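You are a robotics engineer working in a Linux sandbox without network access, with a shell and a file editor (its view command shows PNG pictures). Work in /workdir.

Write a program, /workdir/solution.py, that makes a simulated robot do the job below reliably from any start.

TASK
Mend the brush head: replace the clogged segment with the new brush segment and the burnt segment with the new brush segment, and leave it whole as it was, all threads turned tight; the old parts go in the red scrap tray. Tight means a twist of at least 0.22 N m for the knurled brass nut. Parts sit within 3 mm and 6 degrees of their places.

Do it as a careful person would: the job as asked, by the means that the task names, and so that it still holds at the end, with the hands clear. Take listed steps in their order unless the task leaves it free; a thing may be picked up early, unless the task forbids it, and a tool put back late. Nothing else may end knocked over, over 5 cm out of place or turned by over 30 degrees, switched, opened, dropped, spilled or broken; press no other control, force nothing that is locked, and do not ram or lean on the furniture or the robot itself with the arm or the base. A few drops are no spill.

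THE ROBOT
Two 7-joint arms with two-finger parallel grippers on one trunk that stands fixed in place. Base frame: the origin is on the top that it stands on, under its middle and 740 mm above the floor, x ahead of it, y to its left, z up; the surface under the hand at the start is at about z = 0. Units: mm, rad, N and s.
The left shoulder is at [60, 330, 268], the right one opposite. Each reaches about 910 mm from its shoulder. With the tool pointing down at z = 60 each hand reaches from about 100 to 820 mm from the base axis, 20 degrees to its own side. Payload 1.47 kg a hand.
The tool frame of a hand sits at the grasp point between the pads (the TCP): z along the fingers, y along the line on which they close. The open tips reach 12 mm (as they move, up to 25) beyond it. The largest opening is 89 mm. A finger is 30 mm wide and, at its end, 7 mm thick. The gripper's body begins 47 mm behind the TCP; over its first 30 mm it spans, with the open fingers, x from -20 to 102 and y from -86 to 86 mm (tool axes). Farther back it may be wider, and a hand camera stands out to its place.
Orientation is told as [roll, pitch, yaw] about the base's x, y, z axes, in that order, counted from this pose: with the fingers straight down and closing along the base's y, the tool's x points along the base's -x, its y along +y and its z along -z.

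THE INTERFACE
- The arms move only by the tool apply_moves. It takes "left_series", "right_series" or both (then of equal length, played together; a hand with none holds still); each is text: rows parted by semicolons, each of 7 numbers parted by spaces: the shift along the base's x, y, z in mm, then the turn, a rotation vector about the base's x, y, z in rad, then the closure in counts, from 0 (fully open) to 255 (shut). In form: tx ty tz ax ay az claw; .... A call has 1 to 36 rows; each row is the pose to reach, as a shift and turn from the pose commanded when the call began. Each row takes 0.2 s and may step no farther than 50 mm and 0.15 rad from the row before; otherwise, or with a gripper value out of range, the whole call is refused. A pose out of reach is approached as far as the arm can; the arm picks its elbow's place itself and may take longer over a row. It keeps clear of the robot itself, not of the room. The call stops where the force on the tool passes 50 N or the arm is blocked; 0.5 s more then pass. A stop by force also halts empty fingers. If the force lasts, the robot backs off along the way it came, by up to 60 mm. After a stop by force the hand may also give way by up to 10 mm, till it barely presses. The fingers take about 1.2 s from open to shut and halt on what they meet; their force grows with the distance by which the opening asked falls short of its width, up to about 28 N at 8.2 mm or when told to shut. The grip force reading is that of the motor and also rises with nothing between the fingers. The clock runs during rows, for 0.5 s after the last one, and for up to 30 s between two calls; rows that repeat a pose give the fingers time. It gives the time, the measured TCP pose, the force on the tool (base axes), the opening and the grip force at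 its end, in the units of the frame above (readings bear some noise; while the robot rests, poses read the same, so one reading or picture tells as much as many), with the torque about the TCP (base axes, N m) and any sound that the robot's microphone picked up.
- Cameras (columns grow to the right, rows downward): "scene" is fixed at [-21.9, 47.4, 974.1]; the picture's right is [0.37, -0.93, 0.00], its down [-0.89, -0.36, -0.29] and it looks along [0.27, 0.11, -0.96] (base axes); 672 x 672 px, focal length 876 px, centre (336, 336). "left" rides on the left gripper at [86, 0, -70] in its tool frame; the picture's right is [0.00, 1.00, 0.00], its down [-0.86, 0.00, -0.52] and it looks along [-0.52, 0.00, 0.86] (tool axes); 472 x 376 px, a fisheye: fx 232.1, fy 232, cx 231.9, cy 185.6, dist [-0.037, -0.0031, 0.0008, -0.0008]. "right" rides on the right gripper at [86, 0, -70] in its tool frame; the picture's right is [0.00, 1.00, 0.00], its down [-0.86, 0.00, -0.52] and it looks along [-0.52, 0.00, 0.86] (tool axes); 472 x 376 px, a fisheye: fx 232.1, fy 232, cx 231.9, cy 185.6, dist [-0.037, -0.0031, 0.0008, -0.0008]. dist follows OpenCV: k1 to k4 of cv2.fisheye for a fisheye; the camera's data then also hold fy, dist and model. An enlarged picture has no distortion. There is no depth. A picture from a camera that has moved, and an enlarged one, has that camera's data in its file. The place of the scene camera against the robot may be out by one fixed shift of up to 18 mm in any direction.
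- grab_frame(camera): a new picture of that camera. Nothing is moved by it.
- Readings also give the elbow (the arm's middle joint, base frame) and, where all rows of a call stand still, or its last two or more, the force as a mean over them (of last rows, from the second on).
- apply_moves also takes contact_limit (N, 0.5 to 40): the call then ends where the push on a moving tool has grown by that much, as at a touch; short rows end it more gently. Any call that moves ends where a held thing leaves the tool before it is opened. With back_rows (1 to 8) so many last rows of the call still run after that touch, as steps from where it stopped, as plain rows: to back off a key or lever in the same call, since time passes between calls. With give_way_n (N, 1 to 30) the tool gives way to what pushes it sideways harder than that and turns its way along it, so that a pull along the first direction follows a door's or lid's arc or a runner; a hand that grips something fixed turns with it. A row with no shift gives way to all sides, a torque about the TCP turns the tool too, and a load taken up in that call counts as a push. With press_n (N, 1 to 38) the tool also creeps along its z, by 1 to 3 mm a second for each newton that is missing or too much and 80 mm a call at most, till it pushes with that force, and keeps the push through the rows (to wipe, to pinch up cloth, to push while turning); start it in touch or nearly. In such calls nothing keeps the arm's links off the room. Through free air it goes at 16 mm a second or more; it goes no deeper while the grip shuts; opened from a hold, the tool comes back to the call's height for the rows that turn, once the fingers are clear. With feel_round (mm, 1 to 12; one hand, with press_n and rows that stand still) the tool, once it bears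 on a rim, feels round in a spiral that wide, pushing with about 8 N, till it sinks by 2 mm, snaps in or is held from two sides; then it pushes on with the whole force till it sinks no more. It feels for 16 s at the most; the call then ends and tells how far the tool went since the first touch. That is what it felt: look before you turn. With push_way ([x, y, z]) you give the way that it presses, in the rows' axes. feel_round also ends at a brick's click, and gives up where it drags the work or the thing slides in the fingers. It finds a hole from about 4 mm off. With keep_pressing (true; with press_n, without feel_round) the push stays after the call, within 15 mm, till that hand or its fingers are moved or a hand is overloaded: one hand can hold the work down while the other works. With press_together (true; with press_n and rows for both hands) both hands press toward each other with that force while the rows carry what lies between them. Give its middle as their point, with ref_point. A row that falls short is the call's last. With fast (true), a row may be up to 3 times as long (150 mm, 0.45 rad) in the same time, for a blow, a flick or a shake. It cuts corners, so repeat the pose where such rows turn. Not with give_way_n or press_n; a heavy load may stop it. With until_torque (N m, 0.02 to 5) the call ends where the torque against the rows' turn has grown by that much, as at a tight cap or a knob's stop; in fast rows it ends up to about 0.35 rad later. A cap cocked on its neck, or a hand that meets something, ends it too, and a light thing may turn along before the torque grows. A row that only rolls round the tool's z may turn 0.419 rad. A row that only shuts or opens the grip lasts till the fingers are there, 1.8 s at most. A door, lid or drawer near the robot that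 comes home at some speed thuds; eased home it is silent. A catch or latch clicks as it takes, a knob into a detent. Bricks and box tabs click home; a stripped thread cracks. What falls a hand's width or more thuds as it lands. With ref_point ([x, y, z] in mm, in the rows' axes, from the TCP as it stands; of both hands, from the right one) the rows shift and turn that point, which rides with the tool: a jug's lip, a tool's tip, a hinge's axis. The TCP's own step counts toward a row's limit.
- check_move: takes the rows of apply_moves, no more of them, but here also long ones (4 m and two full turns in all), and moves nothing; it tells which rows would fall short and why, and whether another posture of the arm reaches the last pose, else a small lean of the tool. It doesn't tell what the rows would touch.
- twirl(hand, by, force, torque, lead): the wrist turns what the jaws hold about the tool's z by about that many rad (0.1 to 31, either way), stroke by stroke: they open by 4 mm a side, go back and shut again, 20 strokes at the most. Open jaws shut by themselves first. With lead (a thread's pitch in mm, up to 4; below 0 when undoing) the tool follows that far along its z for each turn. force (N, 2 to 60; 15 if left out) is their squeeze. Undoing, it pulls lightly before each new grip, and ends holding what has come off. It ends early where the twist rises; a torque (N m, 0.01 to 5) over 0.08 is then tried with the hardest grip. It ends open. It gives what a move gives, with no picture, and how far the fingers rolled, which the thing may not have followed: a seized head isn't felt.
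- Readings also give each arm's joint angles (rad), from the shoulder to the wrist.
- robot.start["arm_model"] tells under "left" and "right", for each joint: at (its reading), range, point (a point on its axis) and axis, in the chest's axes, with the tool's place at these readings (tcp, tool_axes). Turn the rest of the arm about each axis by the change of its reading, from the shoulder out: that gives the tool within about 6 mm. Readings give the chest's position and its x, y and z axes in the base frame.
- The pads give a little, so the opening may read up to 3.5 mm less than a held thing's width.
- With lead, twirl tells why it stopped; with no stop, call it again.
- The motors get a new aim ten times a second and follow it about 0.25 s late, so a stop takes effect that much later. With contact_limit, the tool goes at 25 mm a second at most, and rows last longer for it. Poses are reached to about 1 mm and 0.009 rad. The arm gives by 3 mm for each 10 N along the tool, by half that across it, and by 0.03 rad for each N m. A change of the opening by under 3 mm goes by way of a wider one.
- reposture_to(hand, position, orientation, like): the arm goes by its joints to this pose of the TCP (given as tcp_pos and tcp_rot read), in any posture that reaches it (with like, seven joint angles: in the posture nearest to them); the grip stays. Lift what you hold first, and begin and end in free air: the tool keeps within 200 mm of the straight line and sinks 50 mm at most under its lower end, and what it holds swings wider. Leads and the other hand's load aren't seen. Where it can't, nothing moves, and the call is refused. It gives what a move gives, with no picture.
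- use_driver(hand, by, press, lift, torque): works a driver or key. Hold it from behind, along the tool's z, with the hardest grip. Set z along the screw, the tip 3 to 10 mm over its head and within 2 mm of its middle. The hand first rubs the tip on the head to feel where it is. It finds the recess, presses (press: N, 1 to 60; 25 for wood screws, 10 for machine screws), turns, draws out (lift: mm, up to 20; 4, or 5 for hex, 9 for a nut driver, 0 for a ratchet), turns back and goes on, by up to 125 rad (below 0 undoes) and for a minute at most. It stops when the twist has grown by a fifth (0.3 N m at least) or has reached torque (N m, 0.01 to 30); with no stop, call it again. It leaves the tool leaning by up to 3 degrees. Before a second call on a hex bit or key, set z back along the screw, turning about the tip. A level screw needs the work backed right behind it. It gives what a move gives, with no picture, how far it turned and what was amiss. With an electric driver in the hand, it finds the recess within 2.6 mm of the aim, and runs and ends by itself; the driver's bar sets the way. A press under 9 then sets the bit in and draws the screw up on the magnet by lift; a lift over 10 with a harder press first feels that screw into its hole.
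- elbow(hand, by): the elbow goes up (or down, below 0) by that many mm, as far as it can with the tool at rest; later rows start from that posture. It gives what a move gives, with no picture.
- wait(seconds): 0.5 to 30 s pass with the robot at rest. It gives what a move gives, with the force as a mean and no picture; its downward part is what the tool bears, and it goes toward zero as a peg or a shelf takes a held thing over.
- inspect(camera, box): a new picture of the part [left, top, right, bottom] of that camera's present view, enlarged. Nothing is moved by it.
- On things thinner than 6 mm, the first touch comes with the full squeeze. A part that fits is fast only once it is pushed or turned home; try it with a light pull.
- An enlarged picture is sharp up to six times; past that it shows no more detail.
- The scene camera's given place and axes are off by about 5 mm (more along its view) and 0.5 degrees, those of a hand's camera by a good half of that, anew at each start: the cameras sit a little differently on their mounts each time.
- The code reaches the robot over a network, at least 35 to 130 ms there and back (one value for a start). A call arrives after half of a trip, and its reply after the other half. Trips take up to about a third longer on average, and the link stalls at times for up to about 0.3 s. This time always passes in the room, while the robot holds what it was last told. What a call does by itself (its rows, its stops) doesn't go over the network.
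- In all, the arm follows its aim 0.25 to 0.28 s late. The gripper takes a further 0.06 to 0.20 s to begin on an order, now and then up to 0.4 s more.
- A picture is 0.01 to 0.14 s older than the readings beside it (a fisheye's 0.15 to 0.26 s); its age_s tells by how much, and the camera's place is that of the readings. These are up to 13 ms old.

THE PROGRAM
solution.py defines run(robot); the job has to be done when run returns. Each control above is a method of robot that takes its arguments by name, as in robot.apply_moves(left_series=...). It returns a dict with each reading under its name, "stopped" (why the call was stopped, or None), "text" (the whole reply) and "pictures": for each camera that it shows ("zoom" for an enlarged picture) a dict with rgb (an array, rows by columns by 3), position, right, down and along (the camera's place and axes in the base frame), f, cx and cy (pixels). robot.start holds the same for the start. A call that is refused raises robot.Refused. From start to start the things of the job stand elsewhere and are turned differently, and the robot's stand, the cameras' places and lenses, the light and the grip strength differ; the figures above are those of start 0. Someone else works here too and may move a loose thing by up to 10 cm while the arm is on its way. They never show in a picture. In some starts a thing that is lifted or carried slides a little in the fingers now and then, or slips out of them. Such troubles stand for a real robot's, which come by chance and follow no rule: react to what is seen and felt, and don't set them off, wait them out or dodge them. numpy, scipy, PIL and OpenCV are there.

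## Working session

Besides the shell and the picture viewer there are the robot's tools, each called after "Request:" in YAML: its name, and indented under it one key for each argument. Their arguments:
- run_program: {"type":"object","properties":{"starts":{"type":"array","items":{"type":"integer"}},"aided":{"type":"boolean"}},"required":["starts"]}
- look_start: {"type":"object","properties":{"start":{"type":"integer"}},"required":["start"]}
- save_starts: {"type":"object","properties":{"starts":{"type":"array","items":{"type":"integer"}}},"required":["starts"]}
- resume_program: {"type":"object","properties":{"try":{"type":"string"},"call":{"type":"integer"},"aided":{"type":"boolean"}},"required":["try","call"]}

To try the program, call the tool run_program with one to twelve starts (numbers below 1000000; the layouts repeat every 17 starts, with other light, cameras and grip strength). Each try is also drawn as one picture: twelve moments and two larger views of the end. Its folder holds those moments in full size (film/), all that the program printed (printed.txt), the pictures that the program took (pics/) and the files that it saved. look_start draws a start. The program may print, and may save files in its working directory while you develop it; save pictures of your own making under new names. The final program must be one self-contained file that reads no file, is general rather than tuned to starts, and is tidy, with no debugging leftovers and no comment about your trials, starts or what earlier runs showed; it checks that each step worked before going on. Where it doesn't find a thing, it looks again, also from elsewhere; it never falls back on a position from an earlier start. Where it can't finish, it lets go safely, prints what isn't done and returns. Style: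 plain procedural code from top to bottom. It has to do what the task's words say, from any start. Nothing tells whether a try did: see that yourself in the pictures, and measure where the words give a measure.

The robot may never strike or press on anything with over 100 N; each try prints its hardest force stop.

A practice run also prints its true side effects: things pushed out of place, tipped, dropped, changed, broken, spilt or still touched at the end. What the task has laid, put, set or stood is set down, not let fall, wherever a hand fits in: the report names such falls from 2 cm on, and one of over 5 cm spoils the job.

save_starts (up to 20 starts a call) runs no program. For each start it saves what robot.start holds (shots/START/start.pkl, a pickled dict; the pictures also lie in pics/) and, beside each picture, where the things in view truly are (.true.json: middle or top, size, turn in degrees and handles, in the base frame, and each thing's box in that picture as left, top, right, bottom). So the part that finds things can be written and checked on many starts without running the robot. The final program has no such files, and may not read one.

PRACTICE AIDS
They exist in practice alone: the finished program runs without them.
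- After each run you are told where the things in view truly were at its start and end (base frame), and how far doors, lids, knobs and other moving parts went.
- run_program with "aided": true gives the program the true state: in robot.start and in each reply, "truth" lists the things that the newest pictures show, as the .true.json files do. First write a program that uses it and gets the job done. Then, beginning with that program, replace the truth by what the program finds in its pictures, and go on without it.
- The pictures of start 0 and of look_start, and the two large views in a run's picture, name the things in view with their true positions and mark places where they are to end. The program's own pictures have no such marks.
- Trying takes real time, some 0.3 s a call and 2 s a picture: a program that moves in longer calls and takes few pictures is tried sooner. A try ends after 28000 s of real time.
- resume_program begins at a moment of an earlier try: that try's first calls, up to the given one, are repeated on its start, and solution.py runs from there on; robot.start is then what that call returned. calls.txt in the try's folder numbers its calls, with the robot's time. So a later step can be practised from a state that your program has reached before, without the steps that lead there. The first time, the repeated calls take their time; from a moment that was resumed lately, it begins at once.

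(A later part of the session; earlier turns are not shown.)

View /tmp/a.png

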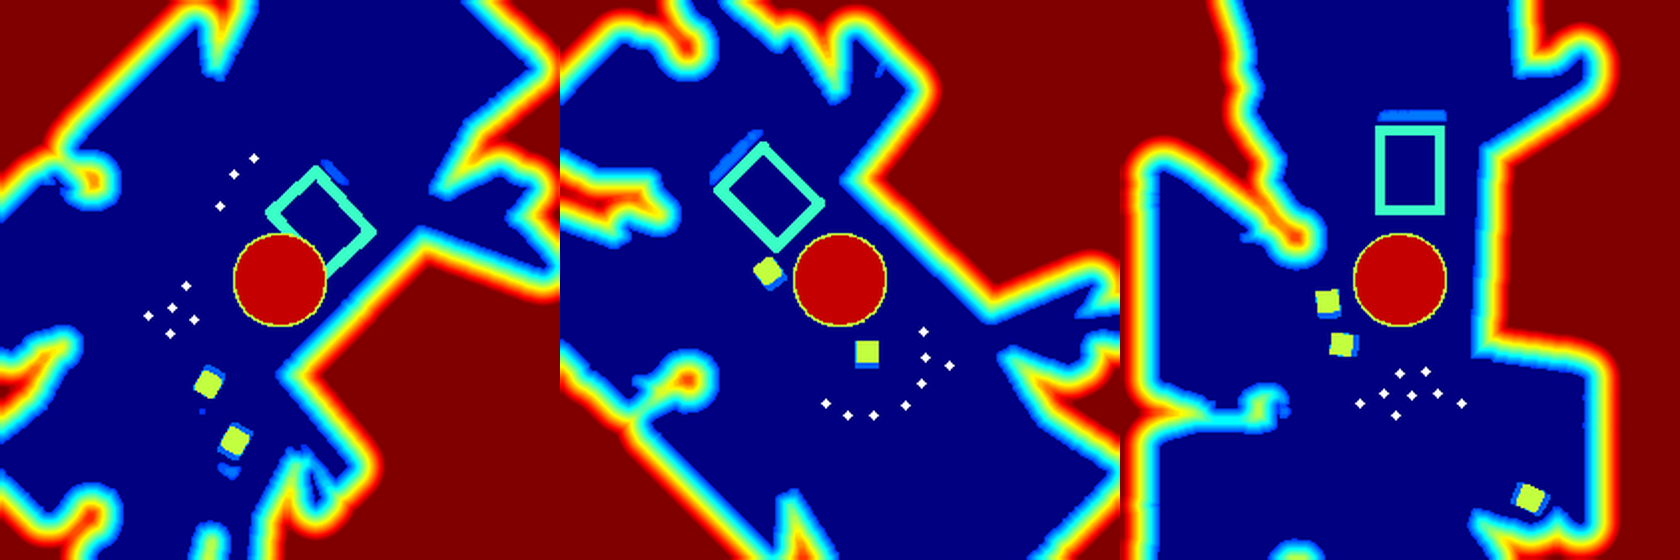

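```bash
cd /workdir && cat dev/build.sh && cat dev/head.py dev/motion.py
```

```text
#!/bin/sh
# build.sh [extra files]: joins the pieces into solution.py
cd /workdir/dev && cat head.py motion.py vision.py find.py plan.py job.py > /workdir/dev/clean.py && cat clean.py "$@" > /workdir/solution.py && python3 -m py_compile /workdir/solution.py && rm -rf /workdir/__pycache__
"""Mend the brush head.

The nut, the washer and the clamp disc come off and are laid aside; the clogged and the burnt segment are
changed for the two spare ones and go into the scrap tray; disc, washer and nut go back, and the nut is turned
tight. A pose is [x, y, z, roll, pitch, yaw] in the base frame; a part's pose is that of the middle of its
underside (for a segment: under its bristles, with x pointing from toe to heel).
"""
import cv2
import numpy as np
from scipy.ndimage import distance_transform_edt, gaussian_filter1d
from scipy.optimize import least_squares
from scipy.spatial.transform import Rotation

state = {}


class Trouble(Exception):
    """A step cannot be finished."""


class Dropped(Trouble):
    """The part in the hand has slipped out."""


# ---------------------------------------------------------------- geometry
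def wrap(angle):
    return (angle + np.pi) % (2 * np.pi) - np.pi


def unit(angle):
    return np.array([np.cos(angle), np.sin(angle)])


def gap(a, b):
    return np.linalg.norm(np.asarray(a[:2]) - b[:2])


def at(xy, z, yaw=0.0, pitch=0.0):
    return np.array([xy[0], xy[1], z, 0.0, pitch, yaw])


def at_height(pose, z):
    return np.r_[pose[:2], z, pose[3:]]


def turn_of(angles):
    return Rotation.from_euler("xyz", angles).as_matrix()


def frame(pose):
    return np.r_[np.c_[turn_of(pose[3:]), pose[:3]], [[0, 0, 0, 1]]]


def pose_of(matrix):
    return np.r_[matrix[:3, 3], Rotation.from_matrix(matrix[:3, :3]).as_euler("xyz")]


def placed(points, pose):
    return points @ turn_of(pose[3:]).T + pose[:3]


def ring(radius, *heights):
    return np.array([[*radius * unit(a), z] for z in heights for a in np.arange(72) * np.pi / 36])


def brick(x0, x1, y0, y1, *heights):
    return np.array([[x, y, z] for x in (x0, x1) for y in (y0, y1) for z in heights], float)


# ---------------------------------------------------------------- the parts (mm)
NUT = np.r_[ring(17, 5, 15), ring(16, 4, 16)]
WASHER = np.r_[ring(14, 0.6, 7.4), ring(13.4, 0, 8)]
DISC, HUB = ring(48.4, 2.2, 4.7), ring(20, 0, 18)
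FOOT, BLOCK = brick(-28, 16, -17, 17, 1, 8), brick(-16, 16, -17, 17, 8, 18)
BRISTLES = brick(-15.5, 15.5, -15.5, 15.5, 18, 52)
TRAY = np.r_[brick(-85, 85, -65, 65, 35), brick(-77, 77, -57, 57, 0)]
TRAY_WALLS = [brick(-85, 85, y - 4, y + 4, 35) for y in (-61, 61)] + [brick(x - 4, x + 4, -65, 65, 35) for x in (-81, 81)]
PLATTER_TOP, POCKET_FLOOR, STUD_TOP, BRISTLE_TOP, TRAY_FLOOR = 52.0, 46.0, 89.0, 99.0, 4.0
PLATTER, POCKET = ring(88.6, PLATTER_TOP), brick(-29.5, 17.5, -18.5, 18.5, PLATTER_TOP)
POCKET_RADIUS, THREAD_PITCH, TIGHT_TWIST = 66.0, 1.5, 0.22

# pieces: convex solids with their colours; edge: the shade its outline shows in; width: between the pads;
# hold: the TCP over its underside; home: its underside's height on the head.
SEGMENT = {"round": False, "radius": 33, "top": 53, "width": 32, "hold": 47.0, "home": POCKET_FLOOR}
KINDS = {
    "brass nut": {"pieces": [(NUT, "brass")], "edge": "redness", "round": True,
                  "radius": 17, "top": 16, "width": 33, "hold": 27.5, "home": 80.0},
    "washer": {"pieces": [(WASHER, "grey")], "edge": "redness", "round": True,
               "radius": 14, "top": 8, "width": 28, "hold": 26.8, "home": 72.0},
    "clamp disc": {"pieces": [(DISC, "blue"), (HUB, "blue")], "edge": "blueness", "round": True,
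                   "radius": 49, "top": 18, "width": 39, "hold": 32.0, "home": 54.0},
    "new segment": {"pieces": [(BRISTLES, "orange"), (BLOCK, "dark"), (FOOT, "dark")], **SEGMENT},
    "clogged segment": {"pieces": [(BRISTLES, "grey"), (BLOCK, "grey"), (FOOT, "grey")], **SEGMENT},
    "burnt segment": {"pieces": [(BRISTLES, "grey"), (BLOCK, "grey"), (FOOT, "grey")], **SEGMENT},
}


def new_part(name, pose, place):
    """place is "head", "bench", "hand" or "tray"; "known" says whether the pose is good enough to grip by."""
    part = {**KINDS[name], "name": name, "pose": pose, "place": place, "known": place == "head"}
    state["parts"].append(part)
    return part


def pocket_pose(index):
    yaw = state["head"][5] + index * np.pi / 3
    return at(state["head"][:2] + POCKET_RADIUS * unit(yaw), POCKET_FLOOR, yaw)


def hand_solids(opening):
    """The fingers, then the camera and the wrist, in the frame of a hand's pose (the camera is at -x)."""
    fingers = [brick(-15, 15, side * opening / 2, side * (opening / 2 + thickness), low, high)
               for side in (-1, 1) for thickness, low, high in ((8, -24.5, 0), (16, -6, 20), (40, 20, 50))]
    return fingers + [brick(-102, -75, -20, 20, 55), brick(-48, 30, -40, 40, 55), ring(55, 150, 270)]


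# ---------------------------------------------------------------- moving the hand at work
SHOULDER = {"left": np.array([60.0, 330.0]), "right": np.array([60.0, -330.0])}
OTHER = {"left": "right", "right": "left"}
MIRROR = {"left": 1.0, "right": -1.0}
FULL_OPENING, NEAR_REACH, FAR_REACH, TRAVEL_HEIGHT, WRIST_RANGE = 89.0, 210.0, 695.0, 162.0, 2.5


def reading(name):
    return np.array(state["reply"][f"{state['hand']}_{name}"], float)


def measured():
    return np.r_[reading("tcp_pos"), reading("tcp_rot")]


def aim():
    return state["aim"][state["hand"]]


def set_aim(pose):
    state["aim"][state["hand"]] = np.array(pose, float)


def bearing(xy, hand=None):
    x, y = xy[:2] - SHOULDER[hand or state["hand"]]
    return np.arctan2(y, x)


def span(xy, hand=None):
    return gap(xy, SHOULDER[hand or state["hand"]])


def wrist(pose, hand=None):
    """The last joint's angle at a pose; 0 has the camera on the side away from the shoulder."""
    return wrap(pose[5] - bearing(pose, hand) + np.pi)


def with_wrist(xy, z, angle):
    return at(xy, z, bearing(xy) + np.pi + angle)


def series(poses):
    rows, last = [], np.zeros(3)
    for pose in poses:
        turn = Rotation.from_matrix(turn_of(pose[3:]) @ turn_of(aim()[3:]).T).as_rotvec()
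        axis = turn / max(np.linalg.norm(turn), 1e-9)
        last = turn + 2 * np.pi * round((last - turn) @ axis / (2 * np.pi)) * axis
        numbers = " ".join(f"{v:.4f}" for v in np.r_[pose[:3] - aim()[:3], last])
        rows.append(f"{numbers} {state['claw'][state['hand']]}")
    return {f"{state['hand']}_series": "; ".join(rows)}


def pause(seconds=0.5):
    state["reply"] = state["robot"].wait(seconds=seconds)


def play(poses, **options):
    """Send the hand through the poses; returns why it stopped early, or None."""
    while len(poses):
        count = 1
        while count < min(36, len(poses)) and abs(poses[count][5] - poses[0][5]) < 2.6:
            count += 1
        origin, batch, poses = aim(), poses[:count], poses[count:]
        state["reply"] = state["robot"].apply_moves(**series(batch), **options)
        stop = state["reply"]["stopped"] or ("out of reach" if "out of reach" in state["reply"]["text"] else None)
        if stop and "contact_limit" in options:
            set_aim(at_height(origin, measured()[2]))
        else:
            set_aim(measured() if stop or "press_n" in options else batch[-1])
        if state["held"] and (reading("opening") < state["held"]["width"] - 8 or "left the" in (stop or "")):
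            raise Dropped(f"the {state['held']['name']} slipped out of the fingers")
        if stop:
            return stop
    return None


def path(start, goal, shares):
    """Poses between two poses, round the arm's own foot and within the wrist's range."""
    first, last = wrist(start), wrist(goal)
    if start is aim():
        joint = MIRROR[state["hand"]] * reading("joint angles")[6]
        first = joint + wrap(first - joint)
    if abs(last) > 2.9 and abs(wrap(last - first)) < 0.5:
        last = first + wrap(last - first)
    change = goal - start
    change[5] = last - first + wrap(bearing(goal) - bearing(start))
    nearest = min(span(start), span(goal), 300.0)
    poses = [start + share * change for share in shares]
    for pose in poses:
        pose[:2] = SHOULDER[state["hand"]] + unit(bearing(pose)) * max(span(pose), nearest)
    return poses


def move(goal, step=22.0):
    """An eased move through free air."""
    change = path(aim(), goal, [1.0])[0] - aim()
    count = 3 + int(max(np.linalg.norm(change[:3]) / step, np.linalg.norm(change[3:]) / 0.075))
    s = np.minimum(np.arange(1, count + 2) / count, 1)
    stop = play(path(aim(), goal, s ** 3 * (10 - 15 * s + 6 * s * s)))
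    if stop:
        raise Trouble(f"the {state['hand']} hand was stopped on its way: {stop}")
    drift = measured() - aim()
    set_aim(aim() + 0.25 * np.r_[drift[:3], wrap(drift[3:])])


def move_z(z, step=22.0):
    move(at_height(aim(), z), step)


def rise(z=TRAVEL_HEIGHT):
    if aim()[2] < z - 3:
        move_z(z, 14.0)


def settle(goal, tolerance=0.4):
    """Nudge the hand until it reads the place asked for."""
    for _ in range(8):
        error = goal[:3] - measured()[:3]
        if np.linalg.norm(error * [1, 1, 0.5]) < tolerance:
            break
        play([aim() + np.r_[0.6 * error, 0, 0, 0]])


def feel(z, limit=4.0, slow=np.inf):
    """Go straight up or down to z, slowly over the last `slow` mm; True if a touch ended the move."""
    way, left, poses = np.sign(z - aim()[2]), abs(z - aim()[2]), []
    while left > 0:
        left = max(0.0, left - (2.0 if left <= slow else 5.0))
        poses.append(at_height(aim(), z - way * left))
    return bool(play(poses, contact_limit=limit))


def feel_round():
    """Slide the held part about under a light push until it sinks in."""
    play([aim()] * 3, press_n=10, feel_round=4)
    play([aim() + [0, 0, 2, 0, 0, 0]] * 2)


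def jaws(opening):
    claw = int(round(255 * (1 - opening / FULL_OPENING)))
    if claw != state["claw"][state["hand"]]:
        state["claw"][state["hand"]] = claw
        play([aim()] * 2)


def reachable(goals):
    poses, start = [], aim()
    for goal in goals:
        poses += path(start, goal, np.linspace(0, 1, 8)[1:])
        start = poses[-1]
    return "fall short" not in state["robot"].check_move(**series(poses))["text"]


def swing(direction, radius, z, joint=0.0):
    """Go by the joints to a pose with the elbow straight above the arm's line."""
    hand = state["hand"]
    like = [-MIRROR[hand] * direction, -0.3, 0.0, 1.9, 0.0, 1.6, MIRROR[hand] * joint]
    goal = at(SHOULDER[hand] + radius * unit(direction), z, wrap(joint + direction - np.pi))
    state["reply"] = state["robot"].reposture_to(
        hand=hand, position=goal[:3].tolist(), orientation=goal[3:].tolist(), like=like)
    set_aim(measured() if state["reply"]["stopped"] else goal)
    if state["reply"]["stopped"]:
        raise Trouble(f"the {hand} arm was stopped on its way: {state['reply']['stopped']}")


def take_turn(hand):
    """Draw the other arm out of the way and bring this one over the bench."""
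    head = state["head"]
    state["hand"] = OTHER[hand]
    rise(400)
    if span(head) < 290:
        swing(MIRROR[state["hand"]] * 2.77, 450, 400)
    else:
        swing(bearing(head), 220, 540, MIRROR[state["hand"]] * 1.5)
    state["hand"] = hand
    rise(400)
    swing(bearing(head), np.clip(span(head) - 60, 280, 500), 420, -np.pi / 2)
```

```bash
cd /workdir && cat dev/vision.py dev/find.py
```

```text
# ---------------------------------------------------------------- pictures
COLOURS = ("mat", "red", "orange", "brass", "blue", "grey", "dark")


def ramp(values, low, high):
    return np.clip((values - low) / (high - low), 0.0, 1.0)


def colour_maps(rgb):
    """How much each pixel looks like each material (0 to 1), and plain shades to find edges in."""
    r, g, b = np.moveaxis(rgb.astype(np.float32), 2, 0)
    smooth = cv2.GaussianBlur(rgb.astype(np.float32), (0, 0), 1.0)
    hue, _, value = np.moveaxis(cv2.cvtColor(smooth, cv2.COLOR_RGB2HSV), 2, 0)
    hue = (hue + 60) % 360 - 60
    strength = (value - smooth.min(axis=2)) / (value + 12)

    def band(low, high, least):
        return ramp(hue, low - 3, low + 3) * ramp(-hue, -high - 3, -high + 3) * ramp(strength, least - 0.06, least + 0.06)

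    level = np.percentile(value, 75)
    maps = {"mat": band(70, 160, 0.11) * ramp(value, 0.2 * level, 0.32 * level), "red": band(-20, 7, 0.4),
            "orange": band(9, 31, 0.4), "brass": band(31, 58, 0.36), "blue": band(205, 250, 0.33)}
    maps["grey"] = np.clip(1 - sum(maps.values()), 0, 1)
    maps["dark"] = maps["grey"] * ramp(-value, -1.0 * level, -0.75 * level)
    maps.update(value=value, brightness=np.sqrt(b + g) / 10, darkness=-np.sqrt(r + g + b) / 12,
                blueness=(b - r) / (b + r + 30), redness=2 * (r - g) / (r + g + 30))
    return maps


def prepared(picture, hand=None):
    """The picture with its colour maps; what a hand's own fingers hide counts as unseen."""
    picture = {**picture, "hand": hand, "maps": colour_maps(picture["rgb"])}
    seen = np.ones(picture["rgb"].shape[:2], np.float32)
    if hand:
        pose = np.r_[state["reply"][f"{hand}_tcp_pos"], state["reply"][f"{hand}_tcp_rot"]]
        picture["tool"] = turn_of(pose[3:])
        for solid in hand_solids(state["reply"][f"{hand}_opening"])[:6]:
            pixels = project(picture, placed(solid, pose))
            cv2.fillConvexPoly(seen, cv2.convexHull(pixels.astype(np.int32)), 0.0)
    for colour in COLOURS:
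        picture["maps"][colour] *= seen
    picture["maps"]["seen"] = seen
    return picture


def photo(camera=None):
    camera = camera or state["hand"]
    picture = state["robot"].grab_frame(camera=camera)["pictures"][camera]
    return prepared(picture, None if camera == "scene" else camera)


def close_up(point, radius):
    """An enlarged picture by the hand at work that shows about `radius` mm round the point."""
    hand = state["hand"]
    lens = {**state["robot"].start["pictures"][hand], "hand": None}
    then = np.r_[state["robot"].start[f"{hand}_tcp_pos"], state["robot"].start[f"{hand}_tcp_rot"]]
    point = (frame(then) @ np.linalg.inv(frame(measured())) @ np.r_[point[:3], 1])[:3]
    half = int(np.clip(lens["f"] * np.arctan(radius / np.linalg.norm(point - lens["position"])), 45, 130))
    size = np.array(lens["rgb"].shape[1::-1])
    x, y = np.clip(project(lens, point), half, size - half).astype(int).tolist()
    reply = state["robot"].inspect(camera=hand, box=[x - half, y - half, x + half, y + half])
    return prepared(reply["pictures"]["zoom"], hand)


def camera_of(picture, mount=None):
    """The camera's place and axes, corrected by how it really sits on the hand."""
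    position, axes = picture["position"], np.array([picture[k] for k in ("right", "down", "along")])
    if picture["hand"] is None:
        return position, axes
    mount = state["mount"][picture["hand"]] if mount is None else mount
    turn = Rotation.from_rotvec(picture["tool"] @ mount[3:]).as_matrix()
    return position + picture["tool"] @ mount[:3], axes @ turn.T


def project(picture, points, mount=None):
    position, axes = camera_of(picture, mount)
    local = (np.asarray(points, float) - position) @ axes.T
    side = np.maximum(np.hypot(local[..., 0], local[..., 1]), 1e-9)
    angle = np.arctan2(side, local[..., 2])
    if picture.get("model") == "fisheye":
        radius = angle * (1 + sum(k * angle ** (2 * n + 2) for n, k in enumerate(picture["dist"])))
    else:
        radius = np.tan(np.minimum(angle, 1.45))
    focal = np.array([picture["f"], picture.get("fy", picture["f"])])
    pixels = local[..., :2] * (radius / side)[..., None] * focal + [picture["cx"], picture["cy"]]
    return np.where(angle[..., None] < 1.4, pixels, -1e4)


def sample(image, pixels):
    pixels = np.asarray(pixels, np.float32) - 0.5
    return cv2.remap(image, pixels[..., 0], pixels[..., 1], cv2.INTER_LINEAR, borderValue=0)


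def edges_of(picture, solid, shade, colour, pose, reach, mount=None):
    """Look for a convex solid's outline within reach (mm) of where the pose puts it.

    Returns the solid's points on the outline, the pixels found, the normals and the weights."""
    corners = project(picture, placed(solid, pose), mount)
    hull = cv2.convexHull(corners.astype(np.float32), returnPoints=False).ravel()
    loop = np.r_[hull, hull[0]]
    length = np.r_[0, np.cumsum(np.linalg.norm(np.diff(corners[loop], axis=0), axis=1))]
    stations = np.linspace(0, length[-1], 100, endpoint=False) + length[-1] / 200
    side = np.searchsorted(length, stations) - 1
    points = np.stack([np.interp(stations, length, solid[loop, k]) for k in range(3)], axis=1)
    pixels = project(picture, placed(points, pose), mount)
    along = corners[loop[side + 1]] - corners[loop[side]]
    along /= np.linalg.norm(along, axis=1, keepdims=True)
    normals = along[:, ::-1] * [1, -1]
    normals *= np.sign(np.sum(normals * (pixels - corners[hull].mean(axis=0))))
    reach *= picture["f"] / np.linalg.norm(pose[:3] - picture["position"])
    offsets = np.arange(-reach - 2, reach + 2.01, 0.25)
    lines = pixels[:, None] + offsets[:, None] * normals[:, None]
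    profile = sum(sample(picture["maps"][shade], lines + k * along[:, None]) for k in (-1.5, 0, 1.5)) / 3
    fall = -gaussian_filter1d(profile, 3.5, axis=1, order=1, mode="nearest")
    best = np.argmax(fall * np.exp(-0.5 * (offsets / reach) ** 2), axis=1)
    rows = np.arange(len(best))
    for _ in range(3):
        best = np.clip(best, 1, len(offsets) - 2)
        best = best + np.sign(fall[rows, best + 1] - fall[rows, best - 1]).astype(int) * (
            np.maximum(fall[rows, best + 1], fall[rows, best - 1]) > fall[rows, best])
    size = np.array(picture["rgb"].shape[1::-1])
    inside = np.all((lines > 2) & (lines < size - 2), axis=(1, 2)) & (np.abs(offsets[best]) < reach + 1)
    weights = ramp(fall[rows, best], 0.002, 0.012) * inside * sample(picture["maps"]["seen"], lines).min(axis=1)
    pixels = pixels + offsets[best, None] * normals
    return points, pixels, normals, weights * sample(picture["maps"][colour], (pixels - 3.5 * normals)[None])[0]


def fit_edges(pictures, model, pose, free, reaches, mount=None):
    """Refine the free ones of the pose's six numbers (and the mount, if given) on the model's outlines.

    The model lists (solid, shade, colour). Returns the pose, the mount and the share of edges that agree."""
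    def unpack(x):
        moved = np.array(pose, float)
        moved[free] = x[:len(free)]
        return moved, (None if mount is None else x[len(free):])

    def misses(x, found):
        moved, sitting = unpack(x)
        return np.concatenate([weights * np.sum((project(picture, placed(points, moved), sitting) - pixels) * normals, axis=1)
                               for picture, points, pixels, normals, weights in found])

    def cost(x, found, scale):
        prior = [] if mount is None else x[len(free):] / [3, 3, 3, 0.005, 0.005, 0.005]
        return np.r_[scale * np.arctan(misses(x, found) / scale), prior]

    x = np.r_[np.array(pose, float)[free], [] if mount is None else mount]
    for reach in reaches:
        moved, sitting = unpack(x)
        found = [(picture, *edges_of(picture, *piece, moved, reach, sitting)) for picture in pictures for piece in model]
        x = least_squares(cost, x, args=(found, max(0.8, reach)), x_scale="jac", max_nfev=12).x
    weights = np.concatenate([item[4] for item in found])
    agree = np.mean((np.abs(misses(x, found)) < weights) & (weights > 0.2))
    return *unpack(x), agree


def plan_view(picture, centre, z, half, step=1.0):
    """For a square of the level plane at height z (rows along y), where each point lies in the picture."""
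    ticks = np.arange(-half, half + step / 2, step)
    x, y = np.meshgrid(centre[0] + ticks, centre[1] + ticks)
    return np.dstack([x, y]), project(picture, np.dstack([x, y, np.full_like(x, z)]))


def disc_mean(image, radius):
    ticks = np.arange(-int(radius), int(radius) + 1)
    kernel = (np.hypot(*np.meshgrid(ticks, ticks)) <= radius).astype(np.float32)
    return cv2.filter2D(image, -1, kernel / kernel.sum(), borderType=cv2.BORDER_CONSTANT)


def peaks(score, grid, least, apart):
    """The best places of a score, best first, each at least `apart` mm from the others."""
    found, score = [], score.copy()
    while score.max() > least and len(found) < 12:
        near = np.linalg.norm(grid - grid.reshape(-1, 2)[score.argmax()], axis=2) < apart
        found.append(grid[near & (score > 0.9 * score.max())].mean(axis=0))
        score[near] = 0
    return found


def blobs(picture, colour, radius, z, centre, half):
    """Places where a patch of this colour and about this radius has mat or tray round it."""
    step = 3.0
    grid, pixels = plan_view(picture, centre, z, half, step)
    shade = sample(picture["maps"][colour], pixels)
    ground = sample(picture["maps"]["mat"] + picture["maps"]["red"] * (colour != "red"), pixels)
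    inner, outer = disc_mean(shade, 0.8 * radius / step), disc_mean(shade, (radius + 40) / step)
    score = (inner - outer) * (inner > 0.5) * (disc_mean(ground, (radius + 40) / step) > 0.12)
    return peaks(score, grid, 0.25, 2 * radius)


def match(picture, pieces, xy, turns, slack=16):
    """The resting pose near xy whose outline and colours fit the picture best, and how well (1 at best)."""
    corners = np.concatenate([solid for solid, _ in pieces])
    eye = camera_of(picture)[0]
    z = 0.5 * corners[:, 2].max()
    size = int(np.linalg.norm(corners - [0, 0, z], axis=1).max() * 1.5) + 6
    _, pixels = plan_view(picture, xy, z, size + slack)
    view = {name: sample(picture["maps"][name], pixels) for name in (*COLOURS, "seen")}
    evidence = {colour: 1.3 * view[colour] - 0.3 * view["seen"] - 0.7 * view["mat"] for _, colour in pieces}
    best = (-np.inf,)
    for turn in turns:
        turned = placed(corners, np.r_[0, 0, 0, turn])
        middle = (turned.min(axis=0) + turned.max(axis=0))[:2] / 2
        pose = np.r_[xy - middle, -turned[:, 2].min() if any(turn[:2]) else 0.0, turn]
        masks = {colour: np.zeros((2 * size + 1,) * 2, np.float32) for colour in evidence}
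        for solid, colour in sorted(pieces, key=lambda piece: placed(piece[0], pose)[:, 2].mean()):
            rays = placed(solid, pose) - eye
            flat = eye[:2] + rays[:, :2] * (z - eye[2]) / rays[:, 2:] - xy + size
            hull = cv2.convexHull(np.round(flat * 16).astype(np.int32))
            for name, mask in masks.items():
                cv2.fillConvexPoly(mask, hull, float(name == colour), shift=4)
        score = sum(cv2.matchTemplate(evidence[name], mask, cv2.TM_CCORR) for name, mask in masks.items())
        _, top, _, (x, y) = cv2.minMaxLoc(score)
        if top > best[0]:
            best = (top, pose + [x - slack, y - slack, 0, 0, 0, 0], sum(masks.values()), x, y)
    top, pose, body, x, y = best
    halo = cv2.dilate(body, np.ones((13, 13))) > cv2.dilate(body, np.ones((5, 5)))
    spill = view[pieces[0][1]][y:y + len(body), x:x + len(body)][halo].mean()
    return pose, top / body.sum() - spill


# ---------------------------------------------------------------- finding things
YAWS = np.arange(48) * np.pi / 24
ATTITUDES = [(0, 0), (np.pi / 2, 0), (-np.pi / 2, 0), (0, np.pi / 2), (0, -1.3), (np.pi, 0)]


def find_head(pictures):
    """The middle of the blue disc that has orange bristles round it, or None."""
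    best, place = 0.25, None
    for picture in pictures:
        grid, low = plan_view(picture, (300, 0), 58, 600, 4.0)
        _, high = plan_view(picture, (300, 0), 85, 600, 4.0)
        blue, orange = sample(picture["maps"]["blue"], low), sample(picture["maps"]["orange"], high)
        score = (disc_mean(blue, 48 / 4) - disc_mean(blue, 110 / 4)) * (disc_mean(orange, 88 / 4) > 0.08)
        if score.max() > best:
            best, place = score.max(), peaks(score, grid, 0.25, 100)[0]
    return place


def bristle_tops(picture, name, yaws):
    """The mean of a colour map over the bristles' tops at these places round the head."""
    patch = np.array([[POCKET_RADIUS + x, y, BRISTLE_TOP - 3] for x in range(-10, 11, 4) for y in range(-10, 11, 4)])
    return np.array([sample(picture["maps"][name], project(picture, placed(patch, at(state["head"], 0, yaw)))[None]).mean()
                     for yaw in yaws])


def find_old_segments(pictures):
    """Find how the head is turned; returns the pockets of the clogged (grey) and the burnt (black) segment."""
    yaws = np.arange(120) * np.pi / 60
    orange = sum(bristle_tops(picture, "orange", yaws) for picture in pictures)
    state["head"][5] = np.angle(np.sum(orange * np.exp(6j * yaws))) / 6
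    yaws = state["head"][5] + np.arange(6) * np.pi / 3
    orange, value = (np.mean([bristle_tops(picture, name, yaws) for picture in pictures], axis=0) for name in ("orange", "value"))
    old = [index for index in range(6) if orange[index] < 0.3]
    if len(old) != 2:
        raise Trouble(f"{len(old)} worn segments were seen on the head instead of two")
    return sorted(old, key=lambda index: -value[index])


def find_tray(picture, near, reach):
    """The tray's pose, or None."""
    turns = [(0, 0, yaw) for yaw in np.arange(60) * np.pi / 60]
    for xy in blobs(picture, "red", 60, 25, near, reach)[:3]:
        pose, quality = match(picture, [(TRAY, "red")], xy, turns, 40)
        if quality > 0.45:
            return pose
    return None


def sightings(part, picture, reach):
    """Places near the part's last one that could be it, nearest first; not the head and not another part."""
    colour = part["pieces"][0][1]
    radius, z = (part["radius"], 0.7 * part["top"]) if part["round"] else (17, 32)
    taken = [other["pose"] for other in state["parts"] if other is not part and other["place"] in ("bench", "tray")
             and other["pieces"][0][1] == colour]
    places = [xy for xy in blobs(picture, colour, radius, z, part["pose"], reach)
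              if gap(xy, state["head"]) > 95 and all(gap(xy, pose) > 28 for pose in taken)]
    return sorted(places, key=lambda xy: gap(xy, part["pose"]))


def outline_of(part):
    solid, colour = part["pieces"][0]
    return [(solid, part["edge"], colour)]


def locate(part, picture, reach):
    """Find a loose part in the picture within reach of its last place, and note its pose."""
    turns = [(0, 0, 0)] if part["round"] else [(*attitude, yaw) for attitude in ATTITUDES for yaw in YAWS]
    for xy in sightings(part, picture, reach)[:4]:
        pose, quality = match(picture, part["pieces"], xy, turns)
        if quality > 0.45:
            if part["round"]:
                pose, _, _ = fit_edges([picture], outline_of(part), pose, [0, 1], (3, 1.5, 1))
            part["pose"] = pose
            return True
    return False


def upright(part):
    return turn_of(part["pose"][3:])[2, 2] > 0.9
```

```bash
cd /workdir && cat dev/plan.py
```

```text
# ---------------------------------------------------------------- room to work in
MAP_HALF, MAP_STEP = 560.0, 4.0


def cells(points):
    return (np.asarray(points)[..., :2] - state["map_centre"] + MAP_HALF) / MAP_STEP


def stamp(heights, points):
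    """Enter a convex solid in a map of heights."""
    mask = np.zeros(heights.shape, np.uint8)
    cv2.fillConvexPoly(mask, cv2.convexHull(np.round(cells(points) * 16).astype(np.int32)), 1, shift=4)
    np.maximum(heights, mask * np.float32(points[:, 2].max()), out=heights)


def map_bench(pictures):
    """Whatever is neither bare mat nor a thing of the job counts as a steep hill, as the leaflet is one."""
    state["map_centre"] = state["head"][:2].copy()
    mat = np.max([sample(picture["maps"]["mat"], plan_view(picture, state["head"], 0, MAP_HALF, MAP_STEP)[1])
                  for picture in pictures], axis=0)
    stamp(mat, placed(ring(112, 1), state["head"]))
    stamp(mat, placed(brick(-98, 98, -78, 78, 1), state["tray"]))
    for part in state["parts"]:
        if part["place"] == "bench":
            stamp(mat, placed(ring(48, 1), part["pose"]))
    hills = 1.4 * MAP_STEP * (distance_transform_edt(mat < 0.4) - 1)
    state["hills"] = np.maximum(hills, 0).astype(np.float32)


def skyline(ignore=None):
    """A map of how high things stand on the bench, with a margin round them."""
    heights = state["hills"].copy()
    for solid in (PLATTER, ring(83, BRISTLE_TOP)):
        stamp(heights, placed(solid, state["head"]))
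    for wall in TRAY_WALLS:
        stamp(heights, placed(wall, state["tray"]))
    for part in state["parts"]:
        if part is not ignore and part["place"] in ("bench", "tray"):
            for solid, _ in part["pieces"]:
                stamp(heights, placed(solid, part["pose"]))
    return cv2.dilate(heights, np.ones((3, 3)))


def overlap(heights, pose, opening):
    """How deep the hand would stick in something at this pose."""
    points = placed(np.concatenate(hand_solids(opening)), pose)
    x, y = np.clip(np.round(cells(points)).astype(int), 0, len(heights) - 1).T
    return max(0.0, np.max(heights[y, x] - points[:, 2]))


def route_to(pose):
    """Waypoints to the spot over the pose, straight or by way of the head, if the arm can go on to the pose."""
    hover = at_height(pose, max(pose[2], TRAVEL_HEIGHT))
    middle = [np.r_[state["head"][:2], max(aim()[2], hover[2]), end[3:]] for end in (aim(), hover)]
    for route in ([hover], [*middle, hover]):
        if reachable([*route, pose]):
            return route
    return None


def go_to_best(options, opening, ignore=None):
    """Of the options (cost, pose, what for), go over the cheapest that has room and is in reach; returns it."""
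    heights, ranked = skyline(ignore), []
    for cost, pose, purpose in options:
        depth, turn = overlap(heights, pose, opening), abs(wrist(pose))
        if depth < 15 and NEAR_REACH < span(pose) < FAR_REACH:
            cost += 0.4 * depth + 1.5 * (turn > WRIST_RANGE) + 0.05 * (turn + abs(wrist(pose) - wrist(aim())))
            ranked.append((cost, pose, purpose))
    rise()
    for _, pose, purpose in sorted(ranked, key=lambda option: option[0])[:24]:
        route = route_to(pose)
        if route:
            for waypoint in route:
                move(waypoint)
            return pose, purpose
    return None, None


def go_over_head(pose):
    rise()
    route = route_to(pose)
    if not route:
        raise Trouble("the hand cannot reach its place on the head")
    for waypoint in route:
        move(waypoint)


def go_to_view(xy, z, turn=0.0):
    """Bring the camera to where it looks down on xy; `turn` asks for a view from another side."""
    options = [(back / 100 + abs(wrap(yaw - aim()[5] - turn)), at(xy[:2] - back * unit(yaw), z, yaw), None)
               for back in (0, 70, 140) for yaw in aim()[5] + np.arange(8) * np.pi / 4]
    return go_to_best(options, FULL_OPENING)[0] is not None


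def free_spots(part, hands):
    """Bare places on the mat for the part, in easy reach of these hands, near the head."""
    heights = skyline(part)
    stamp(heights, placed(TRAY, state["tray"]))
    clearance = MAP_STEP * distance_transform_edt(heights < 1)
    ticks = np.arange(len(heights)) * MAP_STEP - MAP_HALF
    grid = np.dstack(np.meshgrid(ticks, ticks)) + state["map_centre"]
    score = 1000 - np.linalg.norm(grid - state["head"][:2], axis=2)
    score -= 6 * np.maximum(0, part["radius"] + 45 - clearance) + 1000 * (clearance < part["radius"] + 12)
    for hand, shoulder in SHOULDER.items():
        reach = np.linalg.norm(grid - shoulder, axis=2)
        score -= 3 * (np.maximum(0, 280 - reach) + (hand in hands) * np.maximum(0, reach - 600))
    spots = []
    while score.max() > 0 and len(spots) < 8:
        spots.append((-score.max() / 100, grid.reshape(-1, 2)[score.argmax()]))
        score[np.linalg.norm(grid - spots[-1][1], axis=2) < 50] = 0
    return spots
```

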